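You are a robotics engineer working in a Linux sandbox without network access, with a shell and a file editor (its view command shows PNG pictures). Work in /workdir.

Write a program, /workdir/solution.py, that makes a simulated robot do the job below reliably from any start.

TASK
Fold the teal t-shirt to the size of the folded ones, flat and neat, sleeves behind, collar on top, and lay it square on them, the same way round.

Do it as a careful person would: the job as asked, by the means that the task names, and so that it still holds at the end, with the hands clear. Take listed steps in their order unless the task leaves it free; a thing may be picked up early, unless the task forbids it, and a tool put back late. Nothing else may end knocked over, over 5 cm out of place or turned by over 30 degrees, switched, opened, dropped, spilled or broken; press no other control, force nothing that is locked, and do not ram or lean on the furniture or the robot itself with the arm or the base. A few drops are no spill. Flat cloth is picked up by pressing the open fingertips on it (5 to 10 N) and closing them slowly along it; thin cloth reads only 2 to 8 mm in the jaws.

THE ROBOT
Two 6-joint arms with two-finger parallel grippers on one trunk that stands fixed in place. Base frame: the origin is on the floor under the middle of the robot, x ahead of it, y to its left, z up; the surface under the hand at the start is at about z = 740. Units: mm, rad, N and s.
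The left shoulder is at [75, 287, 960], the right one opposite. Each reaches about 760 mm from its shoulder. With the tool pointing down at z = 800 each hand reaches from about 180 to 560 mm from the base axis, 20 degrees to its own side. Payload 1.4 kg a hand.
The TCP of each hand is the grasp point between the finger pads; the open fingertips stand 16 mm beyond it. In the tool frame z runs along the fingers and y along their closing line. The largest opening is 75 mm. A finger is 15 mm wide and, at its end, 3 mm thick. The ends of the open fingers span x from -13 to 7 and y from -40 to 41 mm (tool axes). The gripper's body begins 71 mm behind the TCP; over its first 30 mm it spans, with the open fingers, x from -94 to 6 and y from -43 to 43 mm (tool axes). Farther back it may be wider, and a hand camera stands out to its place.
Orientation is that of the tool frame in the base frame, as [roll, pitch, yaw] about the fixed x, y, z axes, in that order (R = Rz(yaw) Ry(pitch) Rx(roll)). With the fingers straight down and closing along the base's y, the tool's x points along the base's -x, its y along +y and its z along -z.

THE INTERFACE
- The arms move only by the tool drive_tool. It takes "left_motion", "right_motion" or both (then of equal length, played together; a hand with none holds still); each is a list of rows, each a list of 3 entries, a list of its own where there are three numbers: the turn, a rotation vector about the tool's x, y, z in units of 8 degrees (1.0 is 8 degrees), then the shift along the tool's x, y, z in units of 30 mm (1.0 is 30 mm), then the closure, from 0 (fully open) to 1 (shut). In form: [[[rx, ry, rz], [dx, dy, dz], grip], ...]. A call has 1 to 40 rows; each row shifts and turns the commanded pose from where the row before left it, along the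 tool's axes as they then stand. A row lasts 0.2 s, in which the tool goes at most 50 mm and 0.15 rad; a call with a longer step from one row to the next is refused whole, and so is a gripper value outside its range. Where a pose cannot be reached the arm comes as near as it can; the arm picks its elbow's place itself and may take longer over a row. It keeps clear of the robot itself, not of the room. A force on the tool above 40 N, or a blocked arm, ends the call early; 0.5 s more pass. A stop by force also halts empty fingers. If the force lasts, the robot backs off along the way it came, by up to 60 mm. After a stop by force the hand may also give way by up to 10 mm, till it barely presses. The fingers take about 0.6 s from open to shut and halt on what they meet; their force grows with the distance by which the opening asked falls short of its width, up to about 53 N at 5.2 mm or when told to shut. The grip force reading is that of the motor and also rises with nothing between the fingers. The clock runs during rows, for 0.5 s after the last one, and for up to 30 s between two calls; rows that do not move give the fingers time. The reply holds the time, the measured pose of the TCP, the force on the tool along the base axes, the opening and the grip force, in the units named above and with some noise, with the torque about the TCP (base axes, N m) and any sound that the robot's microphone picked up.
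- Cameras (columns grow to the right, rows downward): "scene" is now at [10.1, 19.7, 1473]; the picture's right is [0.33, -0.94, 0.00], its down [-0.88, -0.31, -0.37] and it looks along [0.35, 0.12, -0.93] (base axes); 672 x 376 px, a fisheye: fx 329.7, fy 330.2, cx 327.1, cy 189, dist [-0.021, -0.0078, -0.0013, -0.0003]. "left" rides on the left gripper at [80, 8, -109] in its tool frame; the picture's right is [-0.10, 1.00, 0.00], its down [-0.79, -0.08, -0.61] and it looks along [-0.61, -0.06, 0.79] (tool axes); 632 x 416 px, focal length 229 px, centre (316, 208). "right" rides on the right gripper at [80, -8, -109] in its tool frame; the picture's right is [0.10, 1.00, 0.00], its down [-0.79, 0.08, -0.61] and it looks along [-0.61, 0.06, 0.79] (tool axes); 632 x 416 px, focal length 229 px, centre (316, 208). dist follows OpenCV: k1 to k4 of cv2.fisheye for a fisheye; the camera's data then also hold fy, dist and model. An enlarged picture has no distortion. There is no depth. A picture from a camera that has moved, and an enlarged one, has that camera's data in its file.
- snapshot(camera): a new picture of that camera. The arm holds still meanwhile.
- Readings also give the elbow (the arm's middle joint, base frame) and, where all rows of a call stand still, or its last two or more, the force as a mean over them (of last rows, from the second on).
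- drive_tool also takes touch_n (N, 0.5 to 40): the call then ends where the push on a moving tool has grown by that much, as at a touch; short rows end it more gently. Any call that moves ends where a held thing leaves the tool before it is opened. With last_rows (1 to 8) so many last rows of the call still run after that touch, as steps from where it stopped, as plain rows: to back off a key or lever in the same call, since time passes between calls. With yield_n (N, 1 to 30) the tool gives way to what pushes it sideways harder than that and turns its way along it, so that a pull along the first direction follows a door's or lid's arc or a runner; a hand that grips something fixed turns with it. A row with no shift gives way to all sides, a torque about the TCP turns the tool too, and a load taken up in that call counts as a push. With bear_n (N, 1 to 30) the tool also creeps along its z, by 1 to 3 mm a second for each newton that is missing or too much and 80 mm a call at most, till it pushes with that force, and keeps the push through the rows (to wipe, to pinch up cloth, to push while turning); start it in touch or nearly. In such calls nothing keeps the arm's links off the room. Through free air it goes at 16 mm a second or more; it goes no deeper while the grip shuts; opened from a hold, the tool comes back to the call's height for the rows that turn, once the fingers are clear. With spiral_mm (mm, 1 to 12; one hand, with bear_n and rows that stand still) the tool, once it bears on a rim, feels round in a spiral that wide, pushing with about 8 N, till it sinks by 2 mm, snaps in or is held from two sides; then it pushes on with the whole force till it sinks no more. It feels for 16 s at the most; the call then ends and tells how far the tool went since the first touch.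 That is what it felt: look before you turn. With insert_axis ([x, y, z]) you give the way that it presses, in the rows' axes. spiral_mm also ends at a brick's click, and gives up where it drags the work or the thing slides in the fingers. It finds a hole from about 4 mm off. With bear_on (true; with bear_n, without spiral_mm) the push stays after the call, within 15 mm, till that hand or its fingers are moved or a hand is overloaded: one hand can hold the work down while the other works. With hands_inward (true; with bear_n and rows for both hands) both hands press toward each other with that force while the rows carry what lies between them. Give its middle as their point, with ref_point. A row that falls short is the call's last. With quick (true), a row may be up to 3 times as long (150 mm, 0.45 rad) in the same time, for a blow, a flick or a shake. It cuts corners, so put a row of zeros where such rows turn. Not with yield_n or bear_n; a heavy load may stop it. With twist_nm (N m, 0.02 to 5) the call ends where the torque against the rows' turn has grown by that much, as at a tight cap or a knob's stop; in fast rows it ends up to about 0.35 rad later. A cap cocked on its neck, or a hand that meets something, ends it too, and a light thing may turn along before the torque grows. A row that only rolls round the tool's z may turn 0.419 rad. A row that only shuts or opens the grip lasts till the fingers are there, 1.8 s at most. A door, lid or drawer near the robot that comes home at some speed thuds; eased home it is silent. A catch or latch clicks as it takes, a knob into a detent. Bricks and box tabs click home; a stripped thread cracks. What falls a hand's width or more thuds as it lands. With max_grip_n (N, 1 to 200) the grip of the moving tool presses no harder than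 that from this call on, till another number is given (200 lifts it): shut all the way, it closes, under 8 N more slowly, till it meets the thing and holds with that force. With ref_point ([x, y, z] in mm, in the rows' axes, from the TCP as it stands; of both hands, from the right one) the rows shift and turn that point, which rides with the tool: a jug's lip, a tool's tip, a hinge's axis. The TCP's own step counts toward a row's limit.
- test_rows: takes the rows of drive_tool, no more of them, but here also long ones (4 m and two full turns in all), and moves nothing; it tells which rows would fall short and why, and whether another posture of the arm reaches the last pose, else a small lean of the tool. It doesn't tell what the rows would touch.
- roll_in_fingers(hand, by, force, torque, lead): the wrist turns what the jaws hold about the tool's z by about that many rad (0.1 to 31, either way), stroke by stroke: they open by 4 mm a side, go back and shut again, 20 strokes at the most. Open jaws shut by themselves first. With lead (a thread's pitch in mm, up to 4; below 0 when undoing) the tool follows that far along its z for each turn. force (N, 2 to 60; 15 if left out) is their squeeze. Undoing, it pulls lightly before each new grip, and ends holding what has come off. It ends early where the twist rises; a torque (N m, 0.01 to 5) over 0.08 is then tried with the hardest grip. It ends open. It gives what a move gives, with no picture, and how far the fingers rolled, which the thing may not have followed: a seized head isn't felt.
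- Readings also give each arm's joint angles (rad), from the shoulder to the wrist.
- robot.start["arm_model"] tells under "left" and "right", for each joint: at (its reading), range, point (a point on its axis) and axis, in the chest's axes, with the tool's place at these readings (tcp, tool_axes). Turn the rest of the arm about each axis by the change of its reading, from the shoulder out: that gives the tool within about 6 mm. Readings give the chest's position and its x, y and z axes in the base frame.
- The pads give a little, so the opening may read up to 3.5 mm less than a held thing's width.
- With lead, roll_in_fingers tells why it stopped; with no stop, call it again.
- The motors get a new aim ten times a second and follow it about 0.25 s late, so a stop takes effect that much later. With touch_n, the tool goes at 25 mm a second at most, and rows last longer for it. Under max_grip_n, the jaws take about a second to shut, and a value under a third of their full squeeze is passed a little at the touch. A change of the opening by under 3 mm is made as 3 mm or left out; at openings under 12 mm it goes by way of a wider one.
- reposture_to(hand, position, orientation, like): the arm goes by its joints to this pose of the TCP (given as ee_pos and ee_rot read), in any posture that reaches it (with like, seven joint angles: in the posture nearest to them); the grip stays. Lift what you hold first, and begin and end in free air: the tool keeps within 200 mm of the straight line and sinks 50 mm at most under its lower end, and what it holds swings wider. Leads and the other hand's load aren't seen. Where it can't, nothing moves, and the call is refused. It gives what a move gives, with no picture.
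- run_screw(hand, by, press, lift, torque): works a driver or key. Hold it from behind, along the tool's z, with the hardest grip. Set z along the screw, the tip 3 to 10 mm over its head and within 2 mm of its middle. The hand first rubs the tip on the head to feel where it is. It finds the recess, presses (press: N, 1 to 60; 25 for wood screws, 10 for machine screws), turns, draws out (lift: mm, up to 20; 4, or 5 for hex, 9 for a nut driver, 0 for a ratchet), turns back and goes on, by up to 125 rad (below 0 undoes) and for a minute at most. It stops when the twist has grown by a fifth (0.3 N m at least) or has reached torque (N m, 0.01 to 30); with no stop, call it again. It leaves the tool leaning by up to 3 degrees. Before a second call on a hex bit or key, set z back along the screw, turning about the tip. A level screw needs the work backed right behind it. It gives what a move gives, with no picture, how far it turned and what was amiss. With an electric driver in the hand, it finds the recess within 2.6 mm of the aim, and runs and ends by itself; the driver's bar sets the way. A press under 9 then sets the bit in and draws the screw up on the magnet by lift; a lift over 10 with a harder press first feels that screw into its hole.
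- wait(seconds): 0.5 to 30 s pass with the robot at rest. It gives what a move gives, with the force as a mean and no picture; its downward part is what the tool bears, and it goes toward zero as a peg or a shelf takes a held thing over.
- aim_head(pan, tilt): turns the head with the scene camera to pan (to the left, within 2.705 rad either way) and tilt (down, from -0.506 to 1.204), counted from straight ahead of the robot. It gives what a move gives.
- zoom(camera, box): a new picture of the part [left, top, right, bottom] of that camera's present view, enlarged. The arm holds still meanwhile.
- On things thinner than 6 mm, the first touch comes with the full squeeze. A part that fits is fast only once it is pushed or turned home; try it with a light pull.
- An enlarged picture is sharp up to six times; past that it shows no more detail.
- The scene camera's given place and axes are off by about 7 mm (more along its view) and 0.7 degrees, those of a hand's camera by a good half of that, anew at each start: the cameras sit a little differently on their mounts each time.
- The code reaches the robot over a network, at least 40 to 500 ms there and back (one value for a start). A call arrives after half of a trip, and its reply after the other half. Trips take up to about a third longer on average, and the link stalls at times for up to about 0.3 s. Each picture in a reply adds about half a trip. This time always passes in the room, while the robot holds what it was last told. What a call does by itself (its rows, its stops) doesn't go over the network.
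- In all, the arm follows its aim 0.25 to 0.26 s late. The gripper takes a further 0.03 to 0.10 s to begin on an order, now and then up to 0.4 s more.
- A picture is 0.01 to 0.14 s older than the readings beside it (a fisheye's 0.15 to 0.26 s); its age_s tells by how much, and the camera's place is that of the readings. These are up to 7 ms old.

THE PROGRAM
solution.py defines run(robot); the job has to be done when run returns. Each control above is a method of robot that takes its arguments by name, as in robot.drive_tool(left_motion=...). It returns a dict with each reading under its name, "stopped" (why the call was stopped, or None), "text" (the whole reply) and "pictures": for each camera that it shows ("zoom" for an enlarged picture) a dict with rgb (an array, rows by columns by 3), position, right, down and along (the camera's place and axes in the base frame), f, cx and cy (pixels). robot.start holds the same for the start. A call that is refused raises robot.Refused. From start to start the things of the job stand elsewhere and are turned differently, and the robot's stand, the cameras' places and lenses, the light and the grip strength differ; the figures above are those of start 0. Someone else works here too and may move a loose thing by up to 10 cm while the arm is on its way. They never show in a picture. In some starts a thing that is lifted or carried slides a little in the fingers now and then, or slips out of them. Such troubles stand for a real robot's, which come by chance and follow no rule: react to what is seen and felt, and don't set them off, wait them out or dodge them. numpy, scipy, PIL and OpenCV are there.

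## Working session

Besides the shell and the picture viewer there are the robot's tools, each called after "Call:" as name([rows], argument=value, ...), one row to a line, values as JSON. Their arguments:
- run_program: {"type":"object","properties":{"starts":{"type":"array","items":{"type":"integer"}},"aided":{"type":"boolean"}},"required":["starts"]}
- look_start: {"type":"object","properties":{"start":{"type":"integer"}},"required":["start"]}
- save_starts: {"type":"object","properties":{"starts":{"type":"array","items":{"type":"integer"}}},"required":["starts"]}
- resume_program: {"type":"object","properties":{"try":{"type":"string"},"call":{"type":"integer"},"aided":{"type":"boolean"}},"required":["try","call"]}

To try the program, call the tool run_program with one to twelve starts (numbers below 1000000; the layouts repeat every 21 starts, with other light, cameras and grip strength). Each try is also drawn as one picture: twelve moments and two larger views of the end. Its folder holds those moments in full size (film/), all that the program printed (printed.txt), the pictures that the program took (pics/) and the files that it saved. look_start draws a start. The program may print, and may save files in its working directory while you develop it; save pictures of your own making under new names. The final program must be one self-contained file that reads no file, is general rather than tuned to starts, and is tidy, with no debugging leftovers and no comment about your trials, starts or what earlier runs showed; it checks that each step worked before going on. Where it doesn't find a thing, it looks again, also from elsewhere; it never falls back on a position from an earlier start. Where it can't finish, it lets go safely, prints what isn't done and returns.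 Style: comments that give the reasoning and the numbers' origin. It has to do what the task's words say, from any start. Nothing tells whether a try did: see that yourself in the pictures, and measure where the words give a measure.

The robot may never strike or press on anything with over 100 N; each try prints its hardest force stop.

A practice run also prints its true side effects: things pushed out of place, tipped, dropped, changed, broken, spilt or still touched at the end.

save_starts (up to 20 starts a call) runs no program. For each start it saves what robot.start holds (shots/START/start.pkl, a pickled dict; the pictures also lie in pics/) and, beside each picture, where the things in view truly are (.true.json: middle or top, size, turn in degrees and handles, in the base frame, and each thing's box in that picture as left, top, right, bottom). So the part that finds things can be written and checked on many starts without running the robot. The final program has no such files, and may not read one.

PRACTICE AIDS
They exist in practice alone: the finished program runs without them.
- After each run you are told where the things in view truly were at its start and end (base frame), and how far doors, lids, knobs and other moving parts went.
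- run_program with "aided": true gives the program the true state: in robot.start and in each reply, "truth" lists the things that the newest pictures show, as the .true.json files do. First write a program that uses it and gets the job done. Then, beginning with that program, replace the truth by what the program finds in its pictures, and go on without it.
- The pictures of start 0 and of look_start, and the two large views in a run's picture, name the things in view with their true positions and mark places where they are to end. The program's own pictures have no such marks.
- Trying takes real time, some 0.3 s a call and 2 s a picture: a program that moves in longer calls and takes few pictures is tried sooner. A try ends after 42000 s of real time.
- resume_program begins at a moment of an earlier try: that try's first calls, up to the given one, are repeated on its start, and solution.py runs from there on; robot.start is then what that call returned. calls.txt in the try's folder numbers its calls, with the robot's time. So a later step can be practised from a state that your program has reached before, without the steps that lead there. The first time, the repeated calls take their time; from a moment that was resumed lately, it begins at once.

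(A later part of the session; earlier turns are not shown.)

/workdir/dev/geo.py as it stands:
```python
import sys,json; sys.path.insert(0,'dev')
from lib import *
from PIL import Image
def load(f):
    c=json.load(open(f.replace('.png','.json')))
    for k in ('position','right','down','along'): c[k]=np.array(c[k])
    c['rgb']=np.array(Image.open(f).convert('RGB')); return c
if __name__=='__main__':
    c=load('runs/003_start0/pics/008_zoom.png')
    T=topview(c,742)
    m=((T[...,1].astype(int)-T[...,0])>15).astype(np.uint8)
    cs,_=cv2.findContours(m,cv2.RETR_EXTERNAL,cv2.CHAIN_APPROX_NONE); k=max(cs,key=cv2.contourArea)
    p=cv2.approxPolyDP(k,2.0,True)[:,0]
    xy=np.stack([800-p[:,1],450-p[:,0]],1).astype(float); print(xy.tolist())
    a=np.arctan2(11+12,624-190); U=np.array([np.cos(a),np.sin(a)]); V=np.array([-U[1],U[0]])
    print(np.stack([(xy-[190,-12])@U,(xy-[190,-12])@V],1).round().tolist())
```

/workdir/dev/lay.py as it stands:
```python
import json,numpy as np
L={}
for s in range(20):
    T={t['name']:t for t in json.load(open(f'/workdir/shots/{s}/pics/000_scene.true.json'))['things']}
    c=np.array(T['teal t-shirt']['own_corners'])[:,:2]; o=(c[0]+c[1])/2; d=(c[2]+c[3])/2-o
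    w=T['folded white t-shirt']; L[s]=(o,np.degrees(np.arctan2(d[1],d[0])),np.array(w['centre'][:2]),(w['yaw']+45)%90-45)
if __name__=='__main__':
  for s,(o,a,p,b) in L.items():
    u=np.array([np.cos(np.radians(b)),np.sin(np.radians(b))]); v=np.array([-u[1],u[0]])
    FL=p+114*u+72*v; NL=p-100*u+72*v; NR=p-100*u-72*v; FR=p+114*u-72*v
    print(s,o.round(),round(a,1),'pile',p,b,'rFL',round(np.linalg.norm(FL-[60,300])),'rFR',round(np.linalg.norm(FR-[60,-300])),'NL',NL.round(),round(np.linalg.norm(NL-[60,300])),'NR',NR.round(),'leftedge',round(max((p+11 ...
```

```bash
cd /workdir && cat dev/x1.py; echo ------; cat dev/x3.py; echo -----; python3 dev/lay.py; cat dev/ends.py
```

```text
def run(robot):
    t0 = time.time(); j = Job(robot); a = j.arms
    k = START // 21
    try:
        a.call('aim_head', pan=0., tilt=1.1); a.park(); j.see_pile(); j.look()
        p = j.shirt.points; near = p[p[:, 0] < p[:, 0].min() + 120]
        side = -1 if near[:, 1].min() + near[:, 1].max() > 26 else 1
        to = j.fold_side(side); j.look(745, 6); print(j.profile(to)); j.span = (-330, 330)
        to = j.roll_over(side); j.look(747, 10); say(j.profile(to))
        home = j.fetch_pile()
        j.lay(sweep=(0, 25)[START % 2]); say(j.see_packet())
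        if home is not None:
            j.slide_pile(j.pile, home.origin - j.pile.origin)
            j.pile = Frame(home.origin, j.pile.angle); say(j.see_packet())
    except Trouble as e:
        say('TROUBLE', e)
    say('real', round(time.time() - t0), j.widths)
------


def probe(j):
    import re
    a = j.arms
    def first(paths):
        rows = a.rows(paths, 1000, 3)[0]
        t = a.call('test_rows', **{h + '_motion': rows[h] for h in paths})['text']
        m = re.findall(r'\(row (\d+): ([^;]*)', t)
        return min(((int(n), w[-16:]) for n, w in m), default=(99, ''))
    P = lambda h, p, w: (np.array(p, float), attitude(*feasible(h, [np.array(p, float)], w)), 0)
    ys = np.arange(-100, 200, 10.)
    for xn, cross, own in [(255, c, (0, 0, 0)) for c in [(0, -10, -35), (0, 0, -35), (0, -10, -25), (0, -10, -15), (0, -10, -45), (20, -10, -35), (-20, -10, -35), (-20, 5, -35), (-40, 15, -35)]] + \
            [(255, (0, -10, -35), o) for o in [(0, 35, 0), (0, 20, -15), (0, 20, 25), (25, 20, 0)]] + [(235, (0, -10, -35), (0, 0, 0)), (275, (0, -10, -35), (0, 0, 0))]:
        L = [P('left', (300, 100, 880), cross), P('left', (xn, -35, 790), cross)]
        R = [P('right', (400, -400, 880), own), P('right', (530, -200, 830), own)] + [P('right', (535, y, 800), own) for y in ys]
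        n, why = first({'left': L, 'right': R})
        print('fold', xn, cross, own, angles(L[1][1]), 'fails at y', ys[min(n - 3, len(ys) - 1)] if n > 2 else n, why)
    gaps = np.arange(160, 20, -6.)
    for lean, tl, tr, z in [(28, 0, 0, 750), (35, 0, 0, 750), (40, 0, 0, 750), (28, 35, 35, 810), (28, 0, 35, 810), (28, 60, 35, 1000), (38, 60, 35, 1000), (38, 35, 35, 810)]:
        y = 0 if z < 800 else -250
        n, why = first({h: [(np.array([420., y + SIDE[h] * g / 2, z + dz]), attitude(-SIDE[h] * 90, lean, SIDE[h] * t), 50 if z < 800 else 0) for g, dz in [(300, 30), *[(g, 0) for g in gaps]]] for h, t in (('left', tl), ('right', tr))})
        print('waist', lean, tl, tr, z, 'fails at gap', gaps[min(n - 2, len(gaps) - 1)] if n > 1 else n, why)
    xs = np.arange(320, 150, -6.)
    for h, y in (('left', -170), ('right', -300), ('right', -400)):
        for tilt in (35, 20, 0, -15, -30):
            n, why = first({h: [(np.array([x, y, z]), attitude(-SIDE[h] * 90, 32, SIDE[h] * tilt), 25) for x, z in [(350, 880), *[(x, 806) for x in xs]]]})
            print('plate', h, y, tilt, 'fails at x', xs[min(n - 2, len(xs) - 1)] if n > 1 else n, why)


def run(robot):
    t0 = time.time(); j = Job(robot); a = j.arms
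    k, layout = divmod(START, 21)
    try:
        a.call('aim_head', pan=0., tilt=1.1); a.park(); j.see_pile(); j.look()
        if layout == 9:
            probe(j)
            f, _ = j.edge_frame(1)
            j.press_slide({h: (f.at(35, SIDE[h] * 95), 0) for h in HANDS}, CLOTH, np.array([-55., 0, 0]), 7)
            j.look(); j.edge_frame(1)
            j.press_slide({'right': (j.pile.origin, j.pile.angle)}, PILE_TOP, np.array([-70., 0, 0]), 6, 10)
            return
        if layout == 19:
            j.press_slide({'right': (j.pile.origin, j.pile.angle)}, PILE_TOP, np.array([50., 80, 0]), (10, 18)[k], -10)
            return
        p = j.shirt.points; near = p[p[:, 0] < p[:, 0].min() + 120]
        side = -1 if near[:, 1].min() + near[:, 1].max() > 26 else 1
        to = j.fold_side(side); j.look(745, 6); print(j.profile(to)); j.span = (-330, 330)
        v = (k + layout) % 3
        to = j.roll_over(side, **[{}, dict(high=30, sweep=30, sink=5, short=10), dict(high=35, sweep=0, sink=0, short=2)][v]); j.look(747, 10); say('roll', v, j.profile(to))
        j.see_pile()
        j.lay(**[dict(inset=18, lean=28, spread=6), dict(inset=36, lean=32, spread=5), dict(inset=50, lean=38, spread=4)][k]); say(j.see_packet())
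    except Trouble as e:
        say('TROUBLE', e)
    say('real', round(time.time() - t0), j.widths)
-----
0 [190. -12.] 3.0 pile [ 336. -409.] 17.0 rFL 708 rFR 431 NL [ 219. -369.] 688 NR [ 261. -507.] leftedge -285
1 [190.  38.] 3.0 pile [ 289. -291.] -3.0 rFL 629 rFR 346 NL [ 193. -214.] 531 NR [ 185. -358.] leftedge -190
2 [190. -12.] 3.0 pile [ 340. -376.] -18.0 rFL 763 rFR 408 NL [ 267. -277.] 613 NR [ 223. -414.] leftedge -250
3 [216. -22.] 2.9 pile [ 410. -454.] 14.0 rFL 792 rFR 517 NL [ 296. -408.] 746 NR [ 330. -548.] leftedge -334
4 [272.  90.] 6.8 pile [ 415. -307.] -3.0 rFL 718 rFR 473 NL [ 319. -230.] 590 NR [ 311. -374.] leftedge -206
5 [190. -62.] 3.0 pile [ 306. -453.] 15.0 rFL 736 rFR 422 NL [ 191. -409.] 721 NR [ 228. -548.] leftedge -332
6 [190. -12.] 3.0 pile [ 353. -408.] -15.0 rFL 790 rFR 437 NL [ 275. -313.] 649 NR [ 238. -452.] leftedge -287
7 [296. 120.] 3.1 pile [ 458. -290.] -13.0 rFL 757 rFR 500 NL [ 377. -197.] 590 NR [ 344. -338.] leftedge -172
8 [290.  38.] 3.1 pile [ 478. -333.] 18.0 rFL 731 rFR 553 NL [ 361. -295.] 667 NR [ 405. -432.] leftedge -207
9 [290.  38.] 3.1 pile [ 481. -329.] -13.0 rFL 801 rFR 531 NL [ 400. -236.] 635 NR [ 367. -377.] leftedge -211
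10 [276.  94.] 8.0 pile [ 467. -352.] 2.0 rFL 775 rFR 537 NL [ 365. -284.] 658 NR [ 370. -427.] leftedge -253
11 [220.  52.] -0.8 pile [ 337. -369.] -8.0 rFL 732 rFR 411 NL [ 248. -284.] 613 NR [ 228. -426.] leftedge -259
12 [190.  38.] 3.0 pile [ 409. -367.] 9.0 rFL 733 rFR 488 NL [ 299. -312.] 657 NR [ 321. -454.] leftedge -255
13 [190.  88.] 3.0 pile [ 276. -231.] 2.0 rFL 561 rFR 332 NL [ 174. -163.] 476 NR [ 179. -306.] leftedge -132
14 [180.  50.] 0.8 pile [ 304. -371.] -12.0 rFL 726 rFR 378 NL [ 221. -280.] 602 NR [ 191. -421.] leftedge -254
15 [234. -61.] 2.5 pile [ 362. -482.] 13.0 rFL 793 rFR 485 NL [ 248. -434.] 758 NR [ 281. -575.] leftedge -364
16 [240. -12.] 3.0 pile [ 381. -400.] 5.0 rFL 752 rFR 470 NL [ 275. -337.] 672 NR [ 288. -480.] leftedge -295
17 [240.  88.] 3.0 pile [ 372. -275.] -9.0 rFL 680 rFR 418 NL [ 284. -188.] 537 NR [ 262. -330.] leftedge -163
18 [190. -12.] 3.0 pile [ 287. -370.] -4.0 rFL 698 rFR 368 NL [ 192. -291.] 606 NR [ 182. -435.] leftedge -267
19 [186. -69.] 4.6 pile [ 324. -491.] 11.0 rFL 787 rFR 458 NL [ 212. -439.] 755 NR [ 240. -581.] leftedge -376
import sys,glob,os; sys.path.insert(0,'dev')
from geo import load,project
import numpy as np, cv2
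# usage: ends.py run cols scale which z half : crops centred on the teal blob
run,cols,sc=sys.argv[1],int(sys.argv[2]),float(sys.argv[3]); which=eval(sys.argv[4]); z=float(sys.argv[5]); hx,hy=eval(sys.argv[6])
ims=[]
for d in sorted(glob.glob(f'runs/{run}*'),key=lambda d:(d[5:8],int(''.join(c for c in d.split('start')[1].split('_')[0] if c.isdigit())))):
    fs=sorted(glob.glob(d+'/pics/*zoom.png'))
    for w in which:
        if not -len(fs)<=w<len(fs): continue
        c=load(fs[w])
        def tv(x0,x1,y0,y1,sc):
            X,Y=np.meshgrid(np.arange(x1,x0,-1/sc),np.arange(y1,y0,-1/sc),indexing='ij')
            uv=project(c,np.stack([X,Y,X*0+z],-1)).astype(np.float32)
            return cv2.remap(c['rgb'],uv[...,0],uv[...,1],cv2.INTER_LINEAR),X,Y
        im,X,Y=tv(150,800,-750,500,.3); m=im[...,1].astype(int)+im[...,2]>2.4*im[...,0]+10
        x,y=round(X[m].mean()),round(Y[m].mean())
        im=tv(x-hx,x+hx,y-hy,y+hy,sc)[0][:int(2*hx*sc)-1,:int(2*hy*sc)-1]; im=np.ascontiguousarray((255*(im/255.)**.75).astype(np.uint8))
        cv2.putText(im,d[5:].replace('start','')+'/'+os.path.basename(fs[w])[:3],(3,14),0,.45,(255,0,0),1); ims.append(im)
while len(ims)%cols: ims.append(ims[0]*0)
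S=np.vstack([np.hstack(ims[i:i+cols]) for i in range(0,len(ims),cols)]); cv2.imwrite('pics/sheet.png',S[...,::-1]); print(S.shape)
```

```bash
cd /workdir && ls runs | tail -40 && python3 dev/ends.py 01[89] 4 1.3 '[3]' 790 '(165,165)' && ls runs/018_start4 runs/018_start4/pics runs/018_start4/film && cat runs/018_start4/log.txt
```

```text
014_start226
014_start247
014_start37
014_start58
014_start79
015_start0
015_start34
015_start40
015_start46
015_start58
015_start7
016_start58
017_start0
017_start11
017_start12
017_start16
017_start17
017_start4
018_start0
018_start1
018_start11
018_start12
018_start13
018_start16
018_start17
018_start19
018_start4
018_start9
019_start11
019_start16
019_start17
019_start19
019_start32
019_start37
019_start38
019_start40
019_start53
019_start58
019_start59
019_start9
(1284, 1712, 3)
runs/018_start4:
calls.txt
film
film.png
log.txt
pics
printed.txt
solution.py

runs/018_start4/film:
00_0s.png
01_6s.png
02_23s.png
03_47s.png
04_65s.png
05_82s.png
06_118s.png
07_128s.png
08_143s.png
09_159s.png
10_199s.png
11_211s.png

runs/018_start4/pics:
000_left.json
000_left.png
000_right.json
000_right.png
000_scene.json
000_scene.png
004_scene.json
004_scene.png
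005_zoom.json
005_zoom.png
007_left.json
007_left.png
019_right.json
019_right.png
033_zoom.json
033_zoom.png
035_left.json
035_left.png
044_right.json
044_right.png
059_zoom.json
059_zoom.png
060_scene.json
060_scene.png
068_scene.json
068_scene.png
070_left.json
070_left.png
071_right.json
071_right.png
081_scene.json
081_scene.png
084_left.json
084_left.png
085_right.json
085_right.png
089_zoom.json
089_zoom.png
098_zoom.json
098_zoom.png
  pile [ 425.6 -309.7    0. ] -3.4 [221.8 179.8]
  frame [282.3  95.5   0. ] 6.9 tip [ 344.6 -259.5] top 461.0
   reg d[ 0.7 -4.1  2.9] r[-0.6 -3.3 -1.4] miss 0.20 n274 sd[0.8 0.8 3. ][0.4 0.5 0.3]
   landed left [-3.6 -0.5  2. ] [ 7.2 -0.8 -0.3] [ 6.9 -0.   0. ]
[11 t=21] PINCH | l 344,-53,746 a7,-1,0 e0,0,0 r0,0,0 F0,2,9 w3.1
   reg d[19.7  9.6  7. ] r[-1.3 -2.4 -0.2] miss 0.15 n148 sd[4.2 0.9 3.7][0.6 1.1 0.8]
   landed right [11.2  2.8  3.2] [ 7.1 30.5  0.6] [ 7.2 29.   0.2]
[17 t=47] PINCH | r 664,-97,746 a8,32,2 e0,0,0 r0,0,0 F1,2,11 w3.4
  lean 35 -10
[20 t=50] drag | l 282,-88,778 a3,-9,-36 e2,-4,-7 r-1,-1,0 F1,-1,-1 w2.9 | r 580,-150,796 a3,13,2 e-12,-8,-12 r-3,4,-1 F6,2,-1 w3.3
[22 t=56] fold | l 276,-1,775 a3,-9,-35 e4,-2,-11 r0,-1,1 F-0,-0,-2 w2.9 | r 570,80,771 a0,25,18 e-14,-12,-21 r-3,4,0 F-0,-1,-1 w3.3
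   goal [274.5  -1.1 779. ] [571.8  81.8 779. ]
u 6 470 v -90:149 -97:164 -99:155 -104:207 -106:211
  frame [238.   56.8   0. ] -1.4 tip [346.4 255.7] top 454.0
  crease 94.92076184846518 80.87829754747507
   reg d[-2.2 -2.7  7.8] r[-0.3 -2.8 -1.3] miss 0.20 n278 sd[1.2 1.6 3.7][0.9 0.4 0.4]
   landed left [ 0.8 -2.   6.2] [-1.7  0.5 -0.1] [-1.4 -0.   0. ]
[30 t=82] PINCH | l 279,-30,752 a-1,-0,0 e0,0,0 r0,0,0 F1,2,10 w5.0
   reg d[14.4  8.7  8.5] r[-1.1 -2.8 -1. ] miss 0.16 n166 sd[5.6 0.7 3.9][0.5 1.6 0.8]
   landed right [-0.8  0.9  3.8] [ 0.2 33.3  0.4] [-0.1 32.9  0.5]
[37 t=108] PINCH | r 622,-18,749 a1,34,2 e0,0,0 r0,0,0 F-7,-1,9 w3.8
  lean 35 -10
[40 t=113] drag | l 262,-249,808 a-0,-10,-35 e8,-7,-3 r-2,-2,0 F4,-3,-1 w3.0 | r 589,-232,809 a-0,14,1 e-9,-8,-9 r-2,3,-1 F3,1,-1 w3.4
[42 t=119] fold | l 265,36,786 a-1,-8,-36 e6,-4,-11 r-0,-2,1 F1,0,-2 w3.0 | r 593,18,783 a-3,26,15 e-10,-12,-16 r-3,3,0 F1,-0,-0 w3.4
   goal [260.9  37.6 789.8] [594.2  20.4 789.3]
u -1 461 v -101:89 -101:80 -103:71 -103:67 -103:56
  pile [ 425.6 -310.1    0. ] -2.9 [222.6 179. ]
[49 t=135] table | r 449,-459,755 a-92,-19,-1 e0,0,0 r0,0,0 F-1,-0,1 w75.0
[50 t=138] pushed | r 435,-354,744 a-93,-22,-1 e-2,0,-4 r0,1,0 F3,-2,-2 w75.0
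   goal [ 437.8 -354.8  746. ]
  pile [ 426.2 -271.5    0. ] -0.9 [220.8 181.5]
 pile [ 425.6 -310.1] -3 miss [ 21.2 -21.5] 2
  strip [221.3 -16.2   0. ] -2.3159802241620784 453.0376648781119 190.2079960726267 {'left': np.float64(85.8515999785865), 'right': np.float64(-88.49119610252667)}
   reg d[20.2 13.1  7. ] r[-1.2 -4.3  0.6] miss 0.67 n322 sd[5.5 3.2 3.7][0.8 0.7 0.9]
   reg d[21.9 -6.3  5.9] r[-1.6 -4.1 -0.1] miss 0.35 n250 sd[8.  2.9 4.1][0.9 0.9 0.9]
   landed left [-2.  -0.5  3.2] [-91.3  27.9  -1.1] [-92.3  28.    0. ]
   landed right [-2.1  5.9  4.3] [87.7 28.5  0.4] [87.7 28.   0. ]
[61 t=159] PINCH | l 439,38,750 a-91,28,-1 e0,0,0 r0,0,0 F-2,5,11 w5.8 | r 436,-83,751 a88,29,-0 e0,0,0 r0,0,0 F-2,-6,9 w5.4
[63 t=168] far | l 543,-207,997 a-95,30,63 e-13,-2,-13 r0,3,-1 F-3,2,-1 w5.0 | r 553,-331,1005 a88,28,-34 e-1,3,-5 r-0,1,-1 F-4,2,-2 w5.1
[66 t=174] laid | l 339,-202,804 a-91,28,35 e-9,1,-2 r1,-0,-2 F-2,4,2 w5.0 | r 336,-330,805 a89,27,-34 e-8,3,-3 r0,2,-0 F-1,1,0 w5.1
   goal [ 339.3 -201.7  806. ] [ 337.3 -330.8  806. ]
u -126 111 v -107:86 -100:90 -106:90 -108:96 -101:81
[74 t=202] table | r 422,-131,745 a89,-23,1 e0,0,0 r0,0,0 F2,3,4 w74.5
[75 t=204] pushed | r 426,-207,743 a89,-22,0 e-2,0,-5 r0,0,-1 F2,3,-1 w74.5
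   goal [ 427.3 -207.1  746. ]
u -126 112 v -87:103 -87:105 -93:102 -97:107 -89:91
real 1713 [3.1, 3.4, 5.0, 3.8, 5.8, 5.4]
```

View /workdir/start0/pics/000_scene.png

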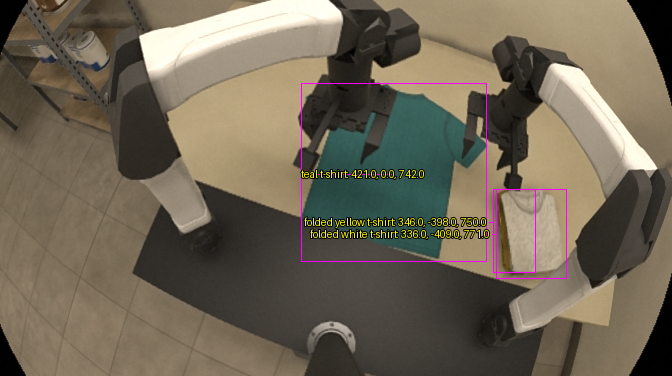

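View /workdir/pics/sheet.png

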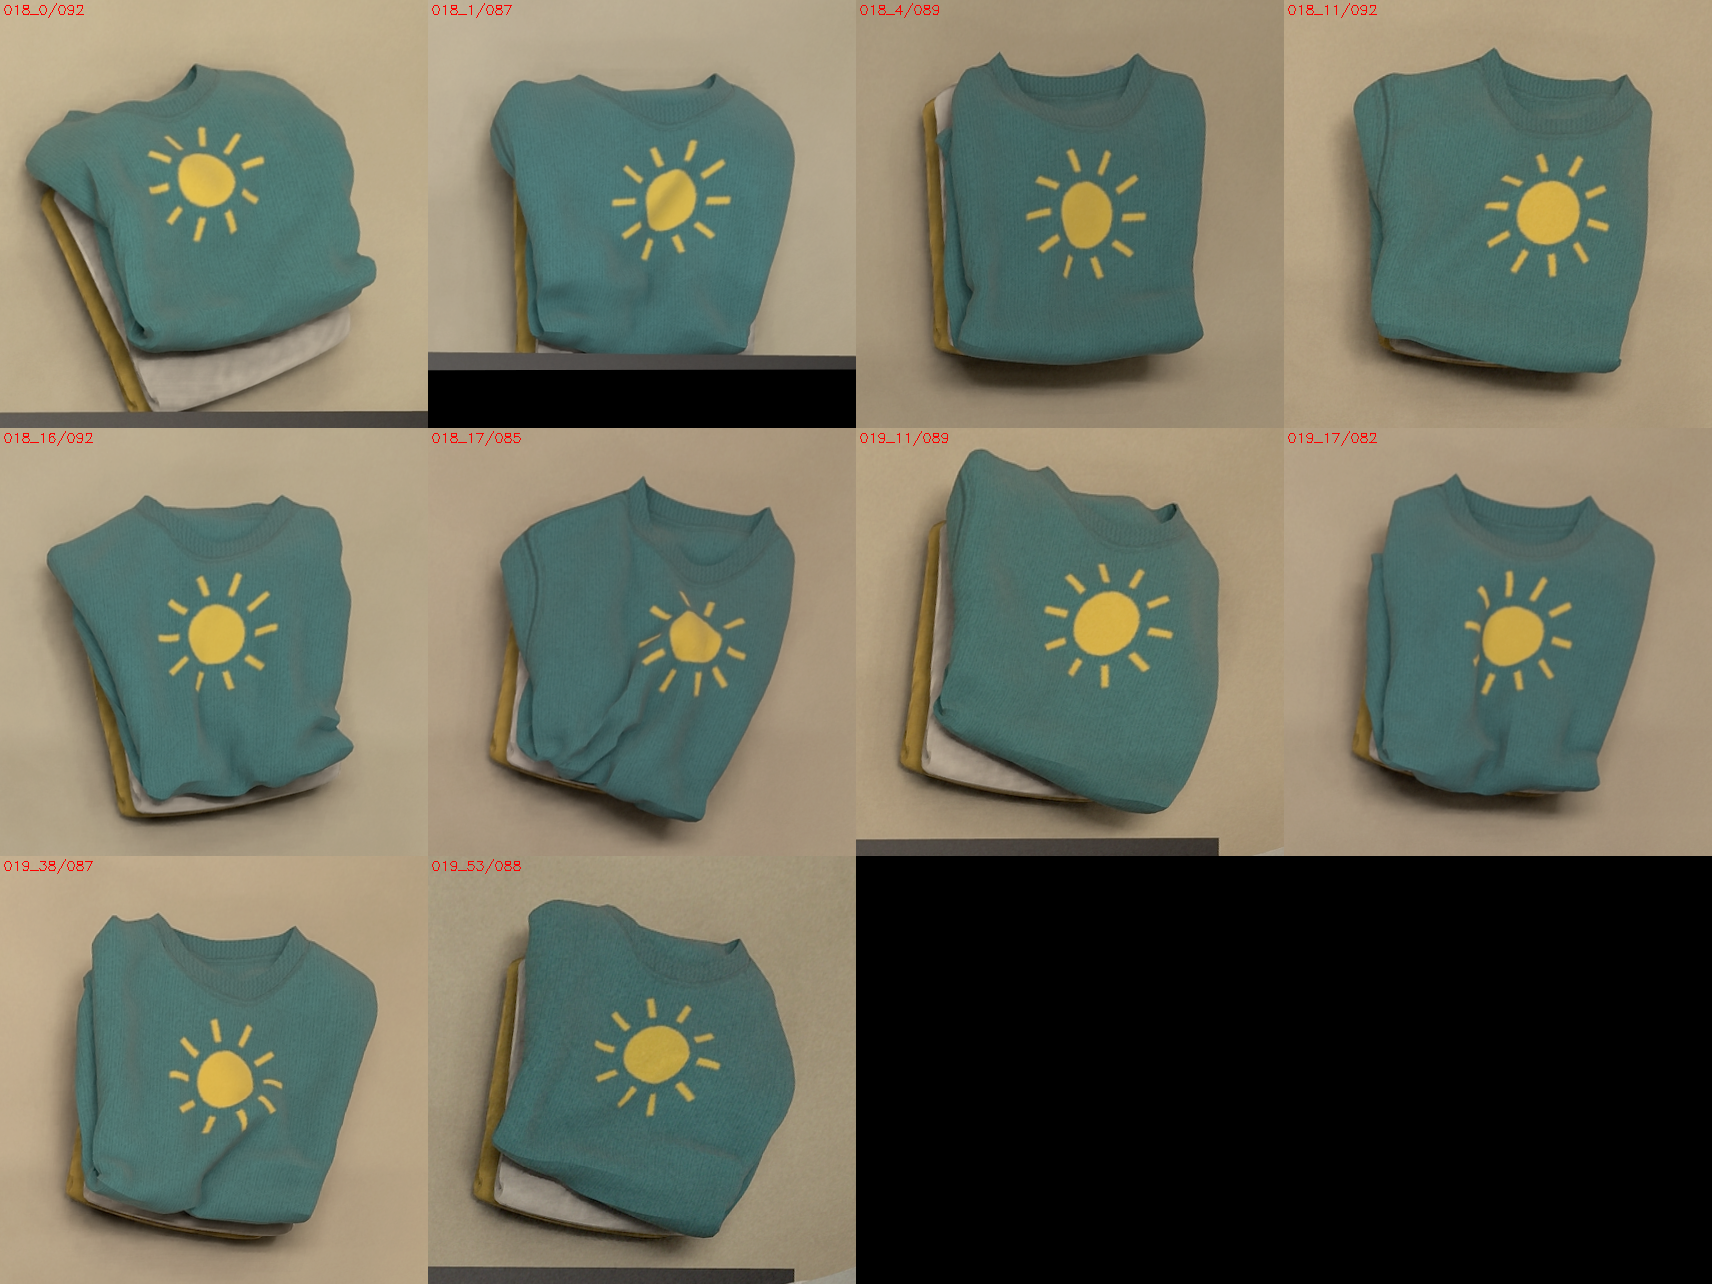

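View /workdir/runs/018_start4/film.png

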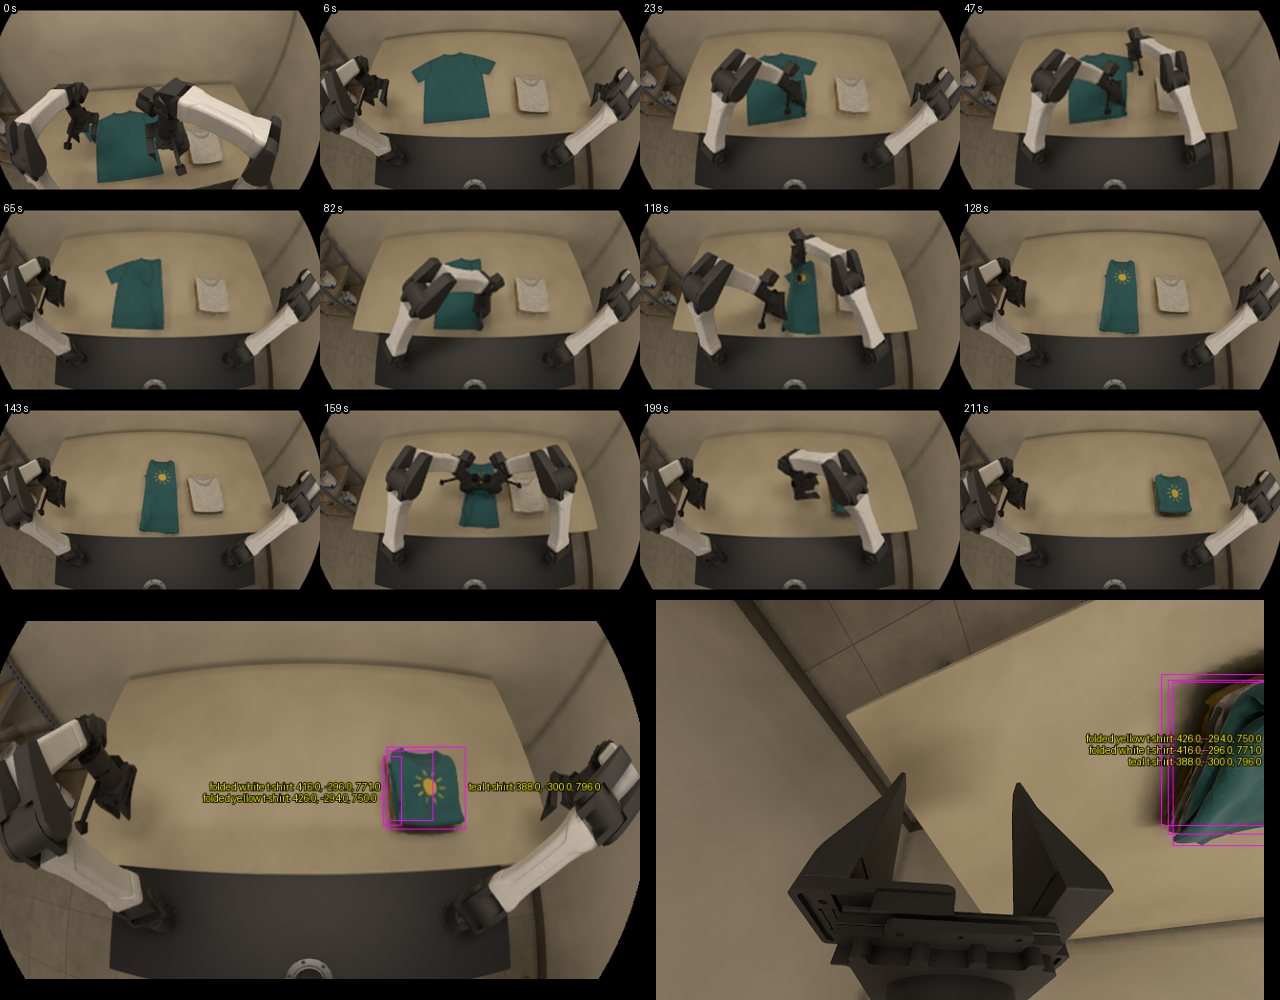

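```bash
cd /workdir && for s in 019_start17 019_start38 019_start53 018_start11 018_start16; do echo == $s; sed -n '/strip/,$p' runs/$s/log.txt | grep -v reg | cut -c1-230; done; ls runs/019_start38/pics | grep png | tail -8
```

```text
== 019_start17
  strip [256.   -2.7   0. ] -3.579807484681128 431.9131474310824 190.62945370775049 {'left': np.float64(86.71885703830408), 'right': np.float64(-89.87431273917949)}
   landed left [ 0.5 -6.3  3.2] [-93.1  28.6  -0.1] [-93.6  28.    0. ]
   landed right [2.2 7.6 5.9] [87.2 28.9 -0.5] [86.4 28.   0. ]
[52 t=144] PINCH | l 459,37,750 a-93,31,1 e0,0,0 r0,0,0 F-1,2,10 w4.8 | r 452,-70,753 a87,31,-1 e0,0,0 r0,0,0 F-1,-1,11 w6.5
   track carry [ -3.5   0.  -11.1] [ -3.3   1.7 -10.5]
   track carry [ 0.6 -3.3 -1.4] [ 3.  -1.   2.6]
   track carry [ -3.5   4.3 -13.2] [-2.2 -1.4  3. ]
[56 t=154] far | l 495,-228,997 a-102,27,53 e-5,2,-21 r2,3,0 F-1,2,0 w4.4 | r 476,-351,1013 a81,26,-35 e-2,-1,-2 r-2,1,-1 F-3,1,-2 w6.1
   track down [ 0.4  2.6 -4.2] [-5.3  0.  -0.8]
   track down [0.1 1.7 5.6] [ 5.4 -2.1  5.1]
[60 t=161] laid | l 282,-193,803 a-100,27,35 e-5,8,-15 r3,1,-0 F0,0,0 w4.1 | r 262,-316,804 a81,27,-26 e-2,-5,2 r-2,0,-1 F0,-0,2 w6.1
   goal [ 284.1 -196.1  806. ] [ 264.2 -313.7  806. ]
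u -123 117 v -92:84 -96:96 -103:103 -106:107 -103:97
real 1756 [2.0, 3.1, 3.4, 3.7, 4.8, 6.5]
== 019_start38
  strip [268.8 -11.3   0. ] -0.6092726969105904 444.6770991816907 197.0210651013829 {'left': np.float64(94.45046901395949), 'right': np.float64(-95.58132313281557)}
   landed left [ 2.3 -6.7  5.5] [-90.7  33.3   0.3] [-90.6  32.    0. ]
   landed right [ 1.2 -0.5  9.7] [89.9 33.3 -0.1] [89.4 32.   0. ]
[55 t=131] PINCH | l 482,29,752 a-91,35,1 e0,0,0 r0,0,0 F2,1,11 w6.0 | r 481,-68,756 a90,34,-1 e0,0,0 r0,0,0 F-3,-3,11 w6.0
   track carry [ -2.7  -2.4 -10.7] [ -3.7   2.1 -11.5]
   track carry [ 1.2 -3.7 -3.6] [2.7 0.1 2.1]
   track carry [ -1.8   2.  -15.2] [-3.   0.   5.2]
[59 t=141] far | l 515,-253,995 a-102,30,55 e-3,-2,-25 r3,3,1 F1,0,2 w5.5 | r 498,-361,1015 a82,29,-34 e-3,2,-1 r-2,1,-1 F-2,1,-3 w5.3
   track down [-1.4  4.4 -5.2] [-4.8 -2.1 -1.5]
   track down [0.2 1.6 6.6] [ 0.6 -2.5  3.4]
[63 t=148] laid | l 302,-221,804 a-99,31,35 e-3,5,-15 r3,1,0 F-0,0,1 w5.3 | r 285,-331,805 a81,30,-29 e-7,-6,1 r-3,1,-1 F-1,1,1 w5.3
   goal [ 302.8 -222.9  806. ] [ 286.7 -328.7  806. ]
u -111 120 v -88:92 -97:103 -102:111 -110:113 -105:110
real 1582 [3.0, 3.7, 4.6, 3.0, 6.0, 6.0]
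== 019_start53
  strip [199.1 -21.7   0. ] -0.26603433222584855 435.1508567140577 184.0388934598472 {'left': np.float64(89.65811998754052), 'right': np.float64(-91.39564681978645)}
   landed left [1.8 0.8 9.2] [-91.3  38.2   0.2] [-90.3  38.    0. ]
   landed right [ 0.2  0.5 14.3] [90.4 39.2  0.3] [89.7 38.   0. ]
[56 t=140] PINCH | l 401,11,756 a-91,39,1 e0,0,0 r0,0,0 F-1,2,12 w6.6 | r 401,-56,761 a91,40,-1 e0,0,0 r0,0,0 F-2,-2,11 w6.3
  nosolve left [ 472.1 -363.  1010. ] [-18.    7.7  53.2] 0 -0.02
  nosolve left [ 472.1 -363.   990. ] [-31.5  -5.8  51.8] 0 -0.02
   track carry [ -3.1  -1.4 -13.4] [-2.   2.8 -9. ]
   track carry [ 5.3 -4.6 -3.4] [ 0.8 -2.7  2.3]
   track carry [  1.9   2.3 -10.9] [-7.8  6.  11.4]
[60 t=152] far | l 474,-361,999 a-128,33,86 e4,-2,-22 r1,1,0 F-4,5,1 w6.1 | r 455,-431,1021 a79,33,-34 e-8,6,8 r-2,1,-1 F-1,2,-3 w6.1
   track down [ 2.5 -0.5 -7.8] [ 5.6 -3.5  4.9]
   track down [ 6.6 -2.4 10.5] [-0.4 -2.3  2.3]
[64 t=159] laid | l 261,-337,811 a-97,38,26 e16,-5,-4 r0,-3,2 F-0,-2,7 w6.1 | r 247,-412,806 a73,28,11 e-2,-3,11 r-2,-1,-2 F-0,2,3 w5.8
   goal [ 256.9 -335.6  806. ] [ 247.4 -410.   806. ]
u -123 118 v -81:89 -97:108 -109:100 -94:103 -69:106
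real 1731 [2.4, 3.1, 3.6, 3.1, 6.6, 6.3]
== 018_start11
  strip [210. -30.   0.] 1.0089580476626756 446.02384498422555 192.05892784814563 {'left': np.float64(91.4407124658896), 'right': np.float64(-93.84756121615644)}
   landed left [-1.2  0.2  7.5] [-89.5  28.   -0.3] [-89.  28.   0.]
   landed right [-1.4  7.6  1.7] [90.6 28.6  0.5] [91. 28.  0.]
[63 t=137] PINCH | l 422,39,754 a-89,29,1 e0,0,0 r0,0,0 F-2,2,9 w5.7 | r 422,-82,749 a91,30,-0 e0,0,0 r0,0,0 F-2,-2,10 w5.7
[65 t=145] far | l 486,-217,992 a-96,30,53 e-7,-3,-18 r1,3,-1 F-2,1,1 w5.1 | r 483,-340,1009 a87,26,-34 e-4,3,-1 r-1,1,-1 F-2,3,-2 w5.4
[68 t=151] laid | l 275,-207,807 a-93,29,33 e-4,-7,3 r-1,0,-1 F-0,1,4 w5.1 | r 266,-333,804 a86,27,-20 e-4,2,2 r-0,0,0 F0,4,-0 w5.1
   goal [ 276.1 -203.5  806. ] [ 269.6 -332.5  806. ]
u -133 111 v -82:116 -90:118 -91:121 -90:134 -78:114
[76 t=168] table | r 380,-142,750 a86,-23,1 e0,0,0 r0,0,0 F2,7,9 w75.0
[77 t=172] pushed | r 360,-278,742 a87,-22,0 e1,1,-6 r0,0,-0 F2,2,-2 w75.0
   goal [ 358.8 -278.3  746. ]
u -125 120 v -88:109 -97:114 -97:119 -94:124 -91:120
real 1478 [2.1, 3.6, 3.0, 3.0, 5.7, 5.7]
== 018_start16
  strip [213.3  37.2   0. ] 0.24899718229063927 437.9936910345925 177.0093243255006 {'left': np.float64(85.9194990572205), 'right': np.float64(-85.0962694067996)}
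   landed left [ 1.9 -2.4  6.7] [-90.   29.5   0.2] [-89.8  28.    0. ]
   landed right [1.7 6.1 2.5] [90.9 28.4 -0.4] [90.2 28.   0. ]
[62 t=145] PINCH | l 418,92,753 a-91,31,1 e0,0,0 r0,0,0 F-4,2,10 w4.7 | r 420,-12,749 a91,30,-1 e0,0,0 r0,0,0 F1,-1,11 w5.0
[64 t=154] far | l 492,-181,994 a-87,26,41 e-2,0,-16 r2,1,0 F-4,5,-1 w4.3 | r 501,-295,1006 a94,26,-33 e-3,-2,-4 r-1,2,-1 F-2,1,-2 w4.9
[67 t=160] laid | l 280,-202,804 a-85,28,25 e16,-3,-5 r1,-4,1 F3,-3,3 w4.3 | r 284,-313,804 a92,26,-29 e-9,-2,0 r-1,2,-1 F0,-0,3 w4.9
   goal [ 277.6 -199.6  806. ] [ 286.9 -311.3  806. ]
u -115 119 v -86:83 -80:93 -90:109 -92:118 -88:128
[75 t=179] table | r 358,-114,744 a94,-23,1 e0,0,0 r0,0,0 F-1,-0,1 w74.5
[76 t=184] pushed | r 370,-295,745 a95,-22,0 e-1,2,-3 r0,0,0 F2,3,-2 w74.5
   goal [ 370.5 -297.3  746. ]
u -107 131 v -69:97 -71:105 -87:111 -93:119 -91:127
real 1563 [4.1, 2.5, 3.4, 2.7, 4.7, 5.0]
061_zoom.png
062_scene.png
064_left.png
065_right.png
078_scene.png
082_left.png
083_right.png
087_zoom.png
```

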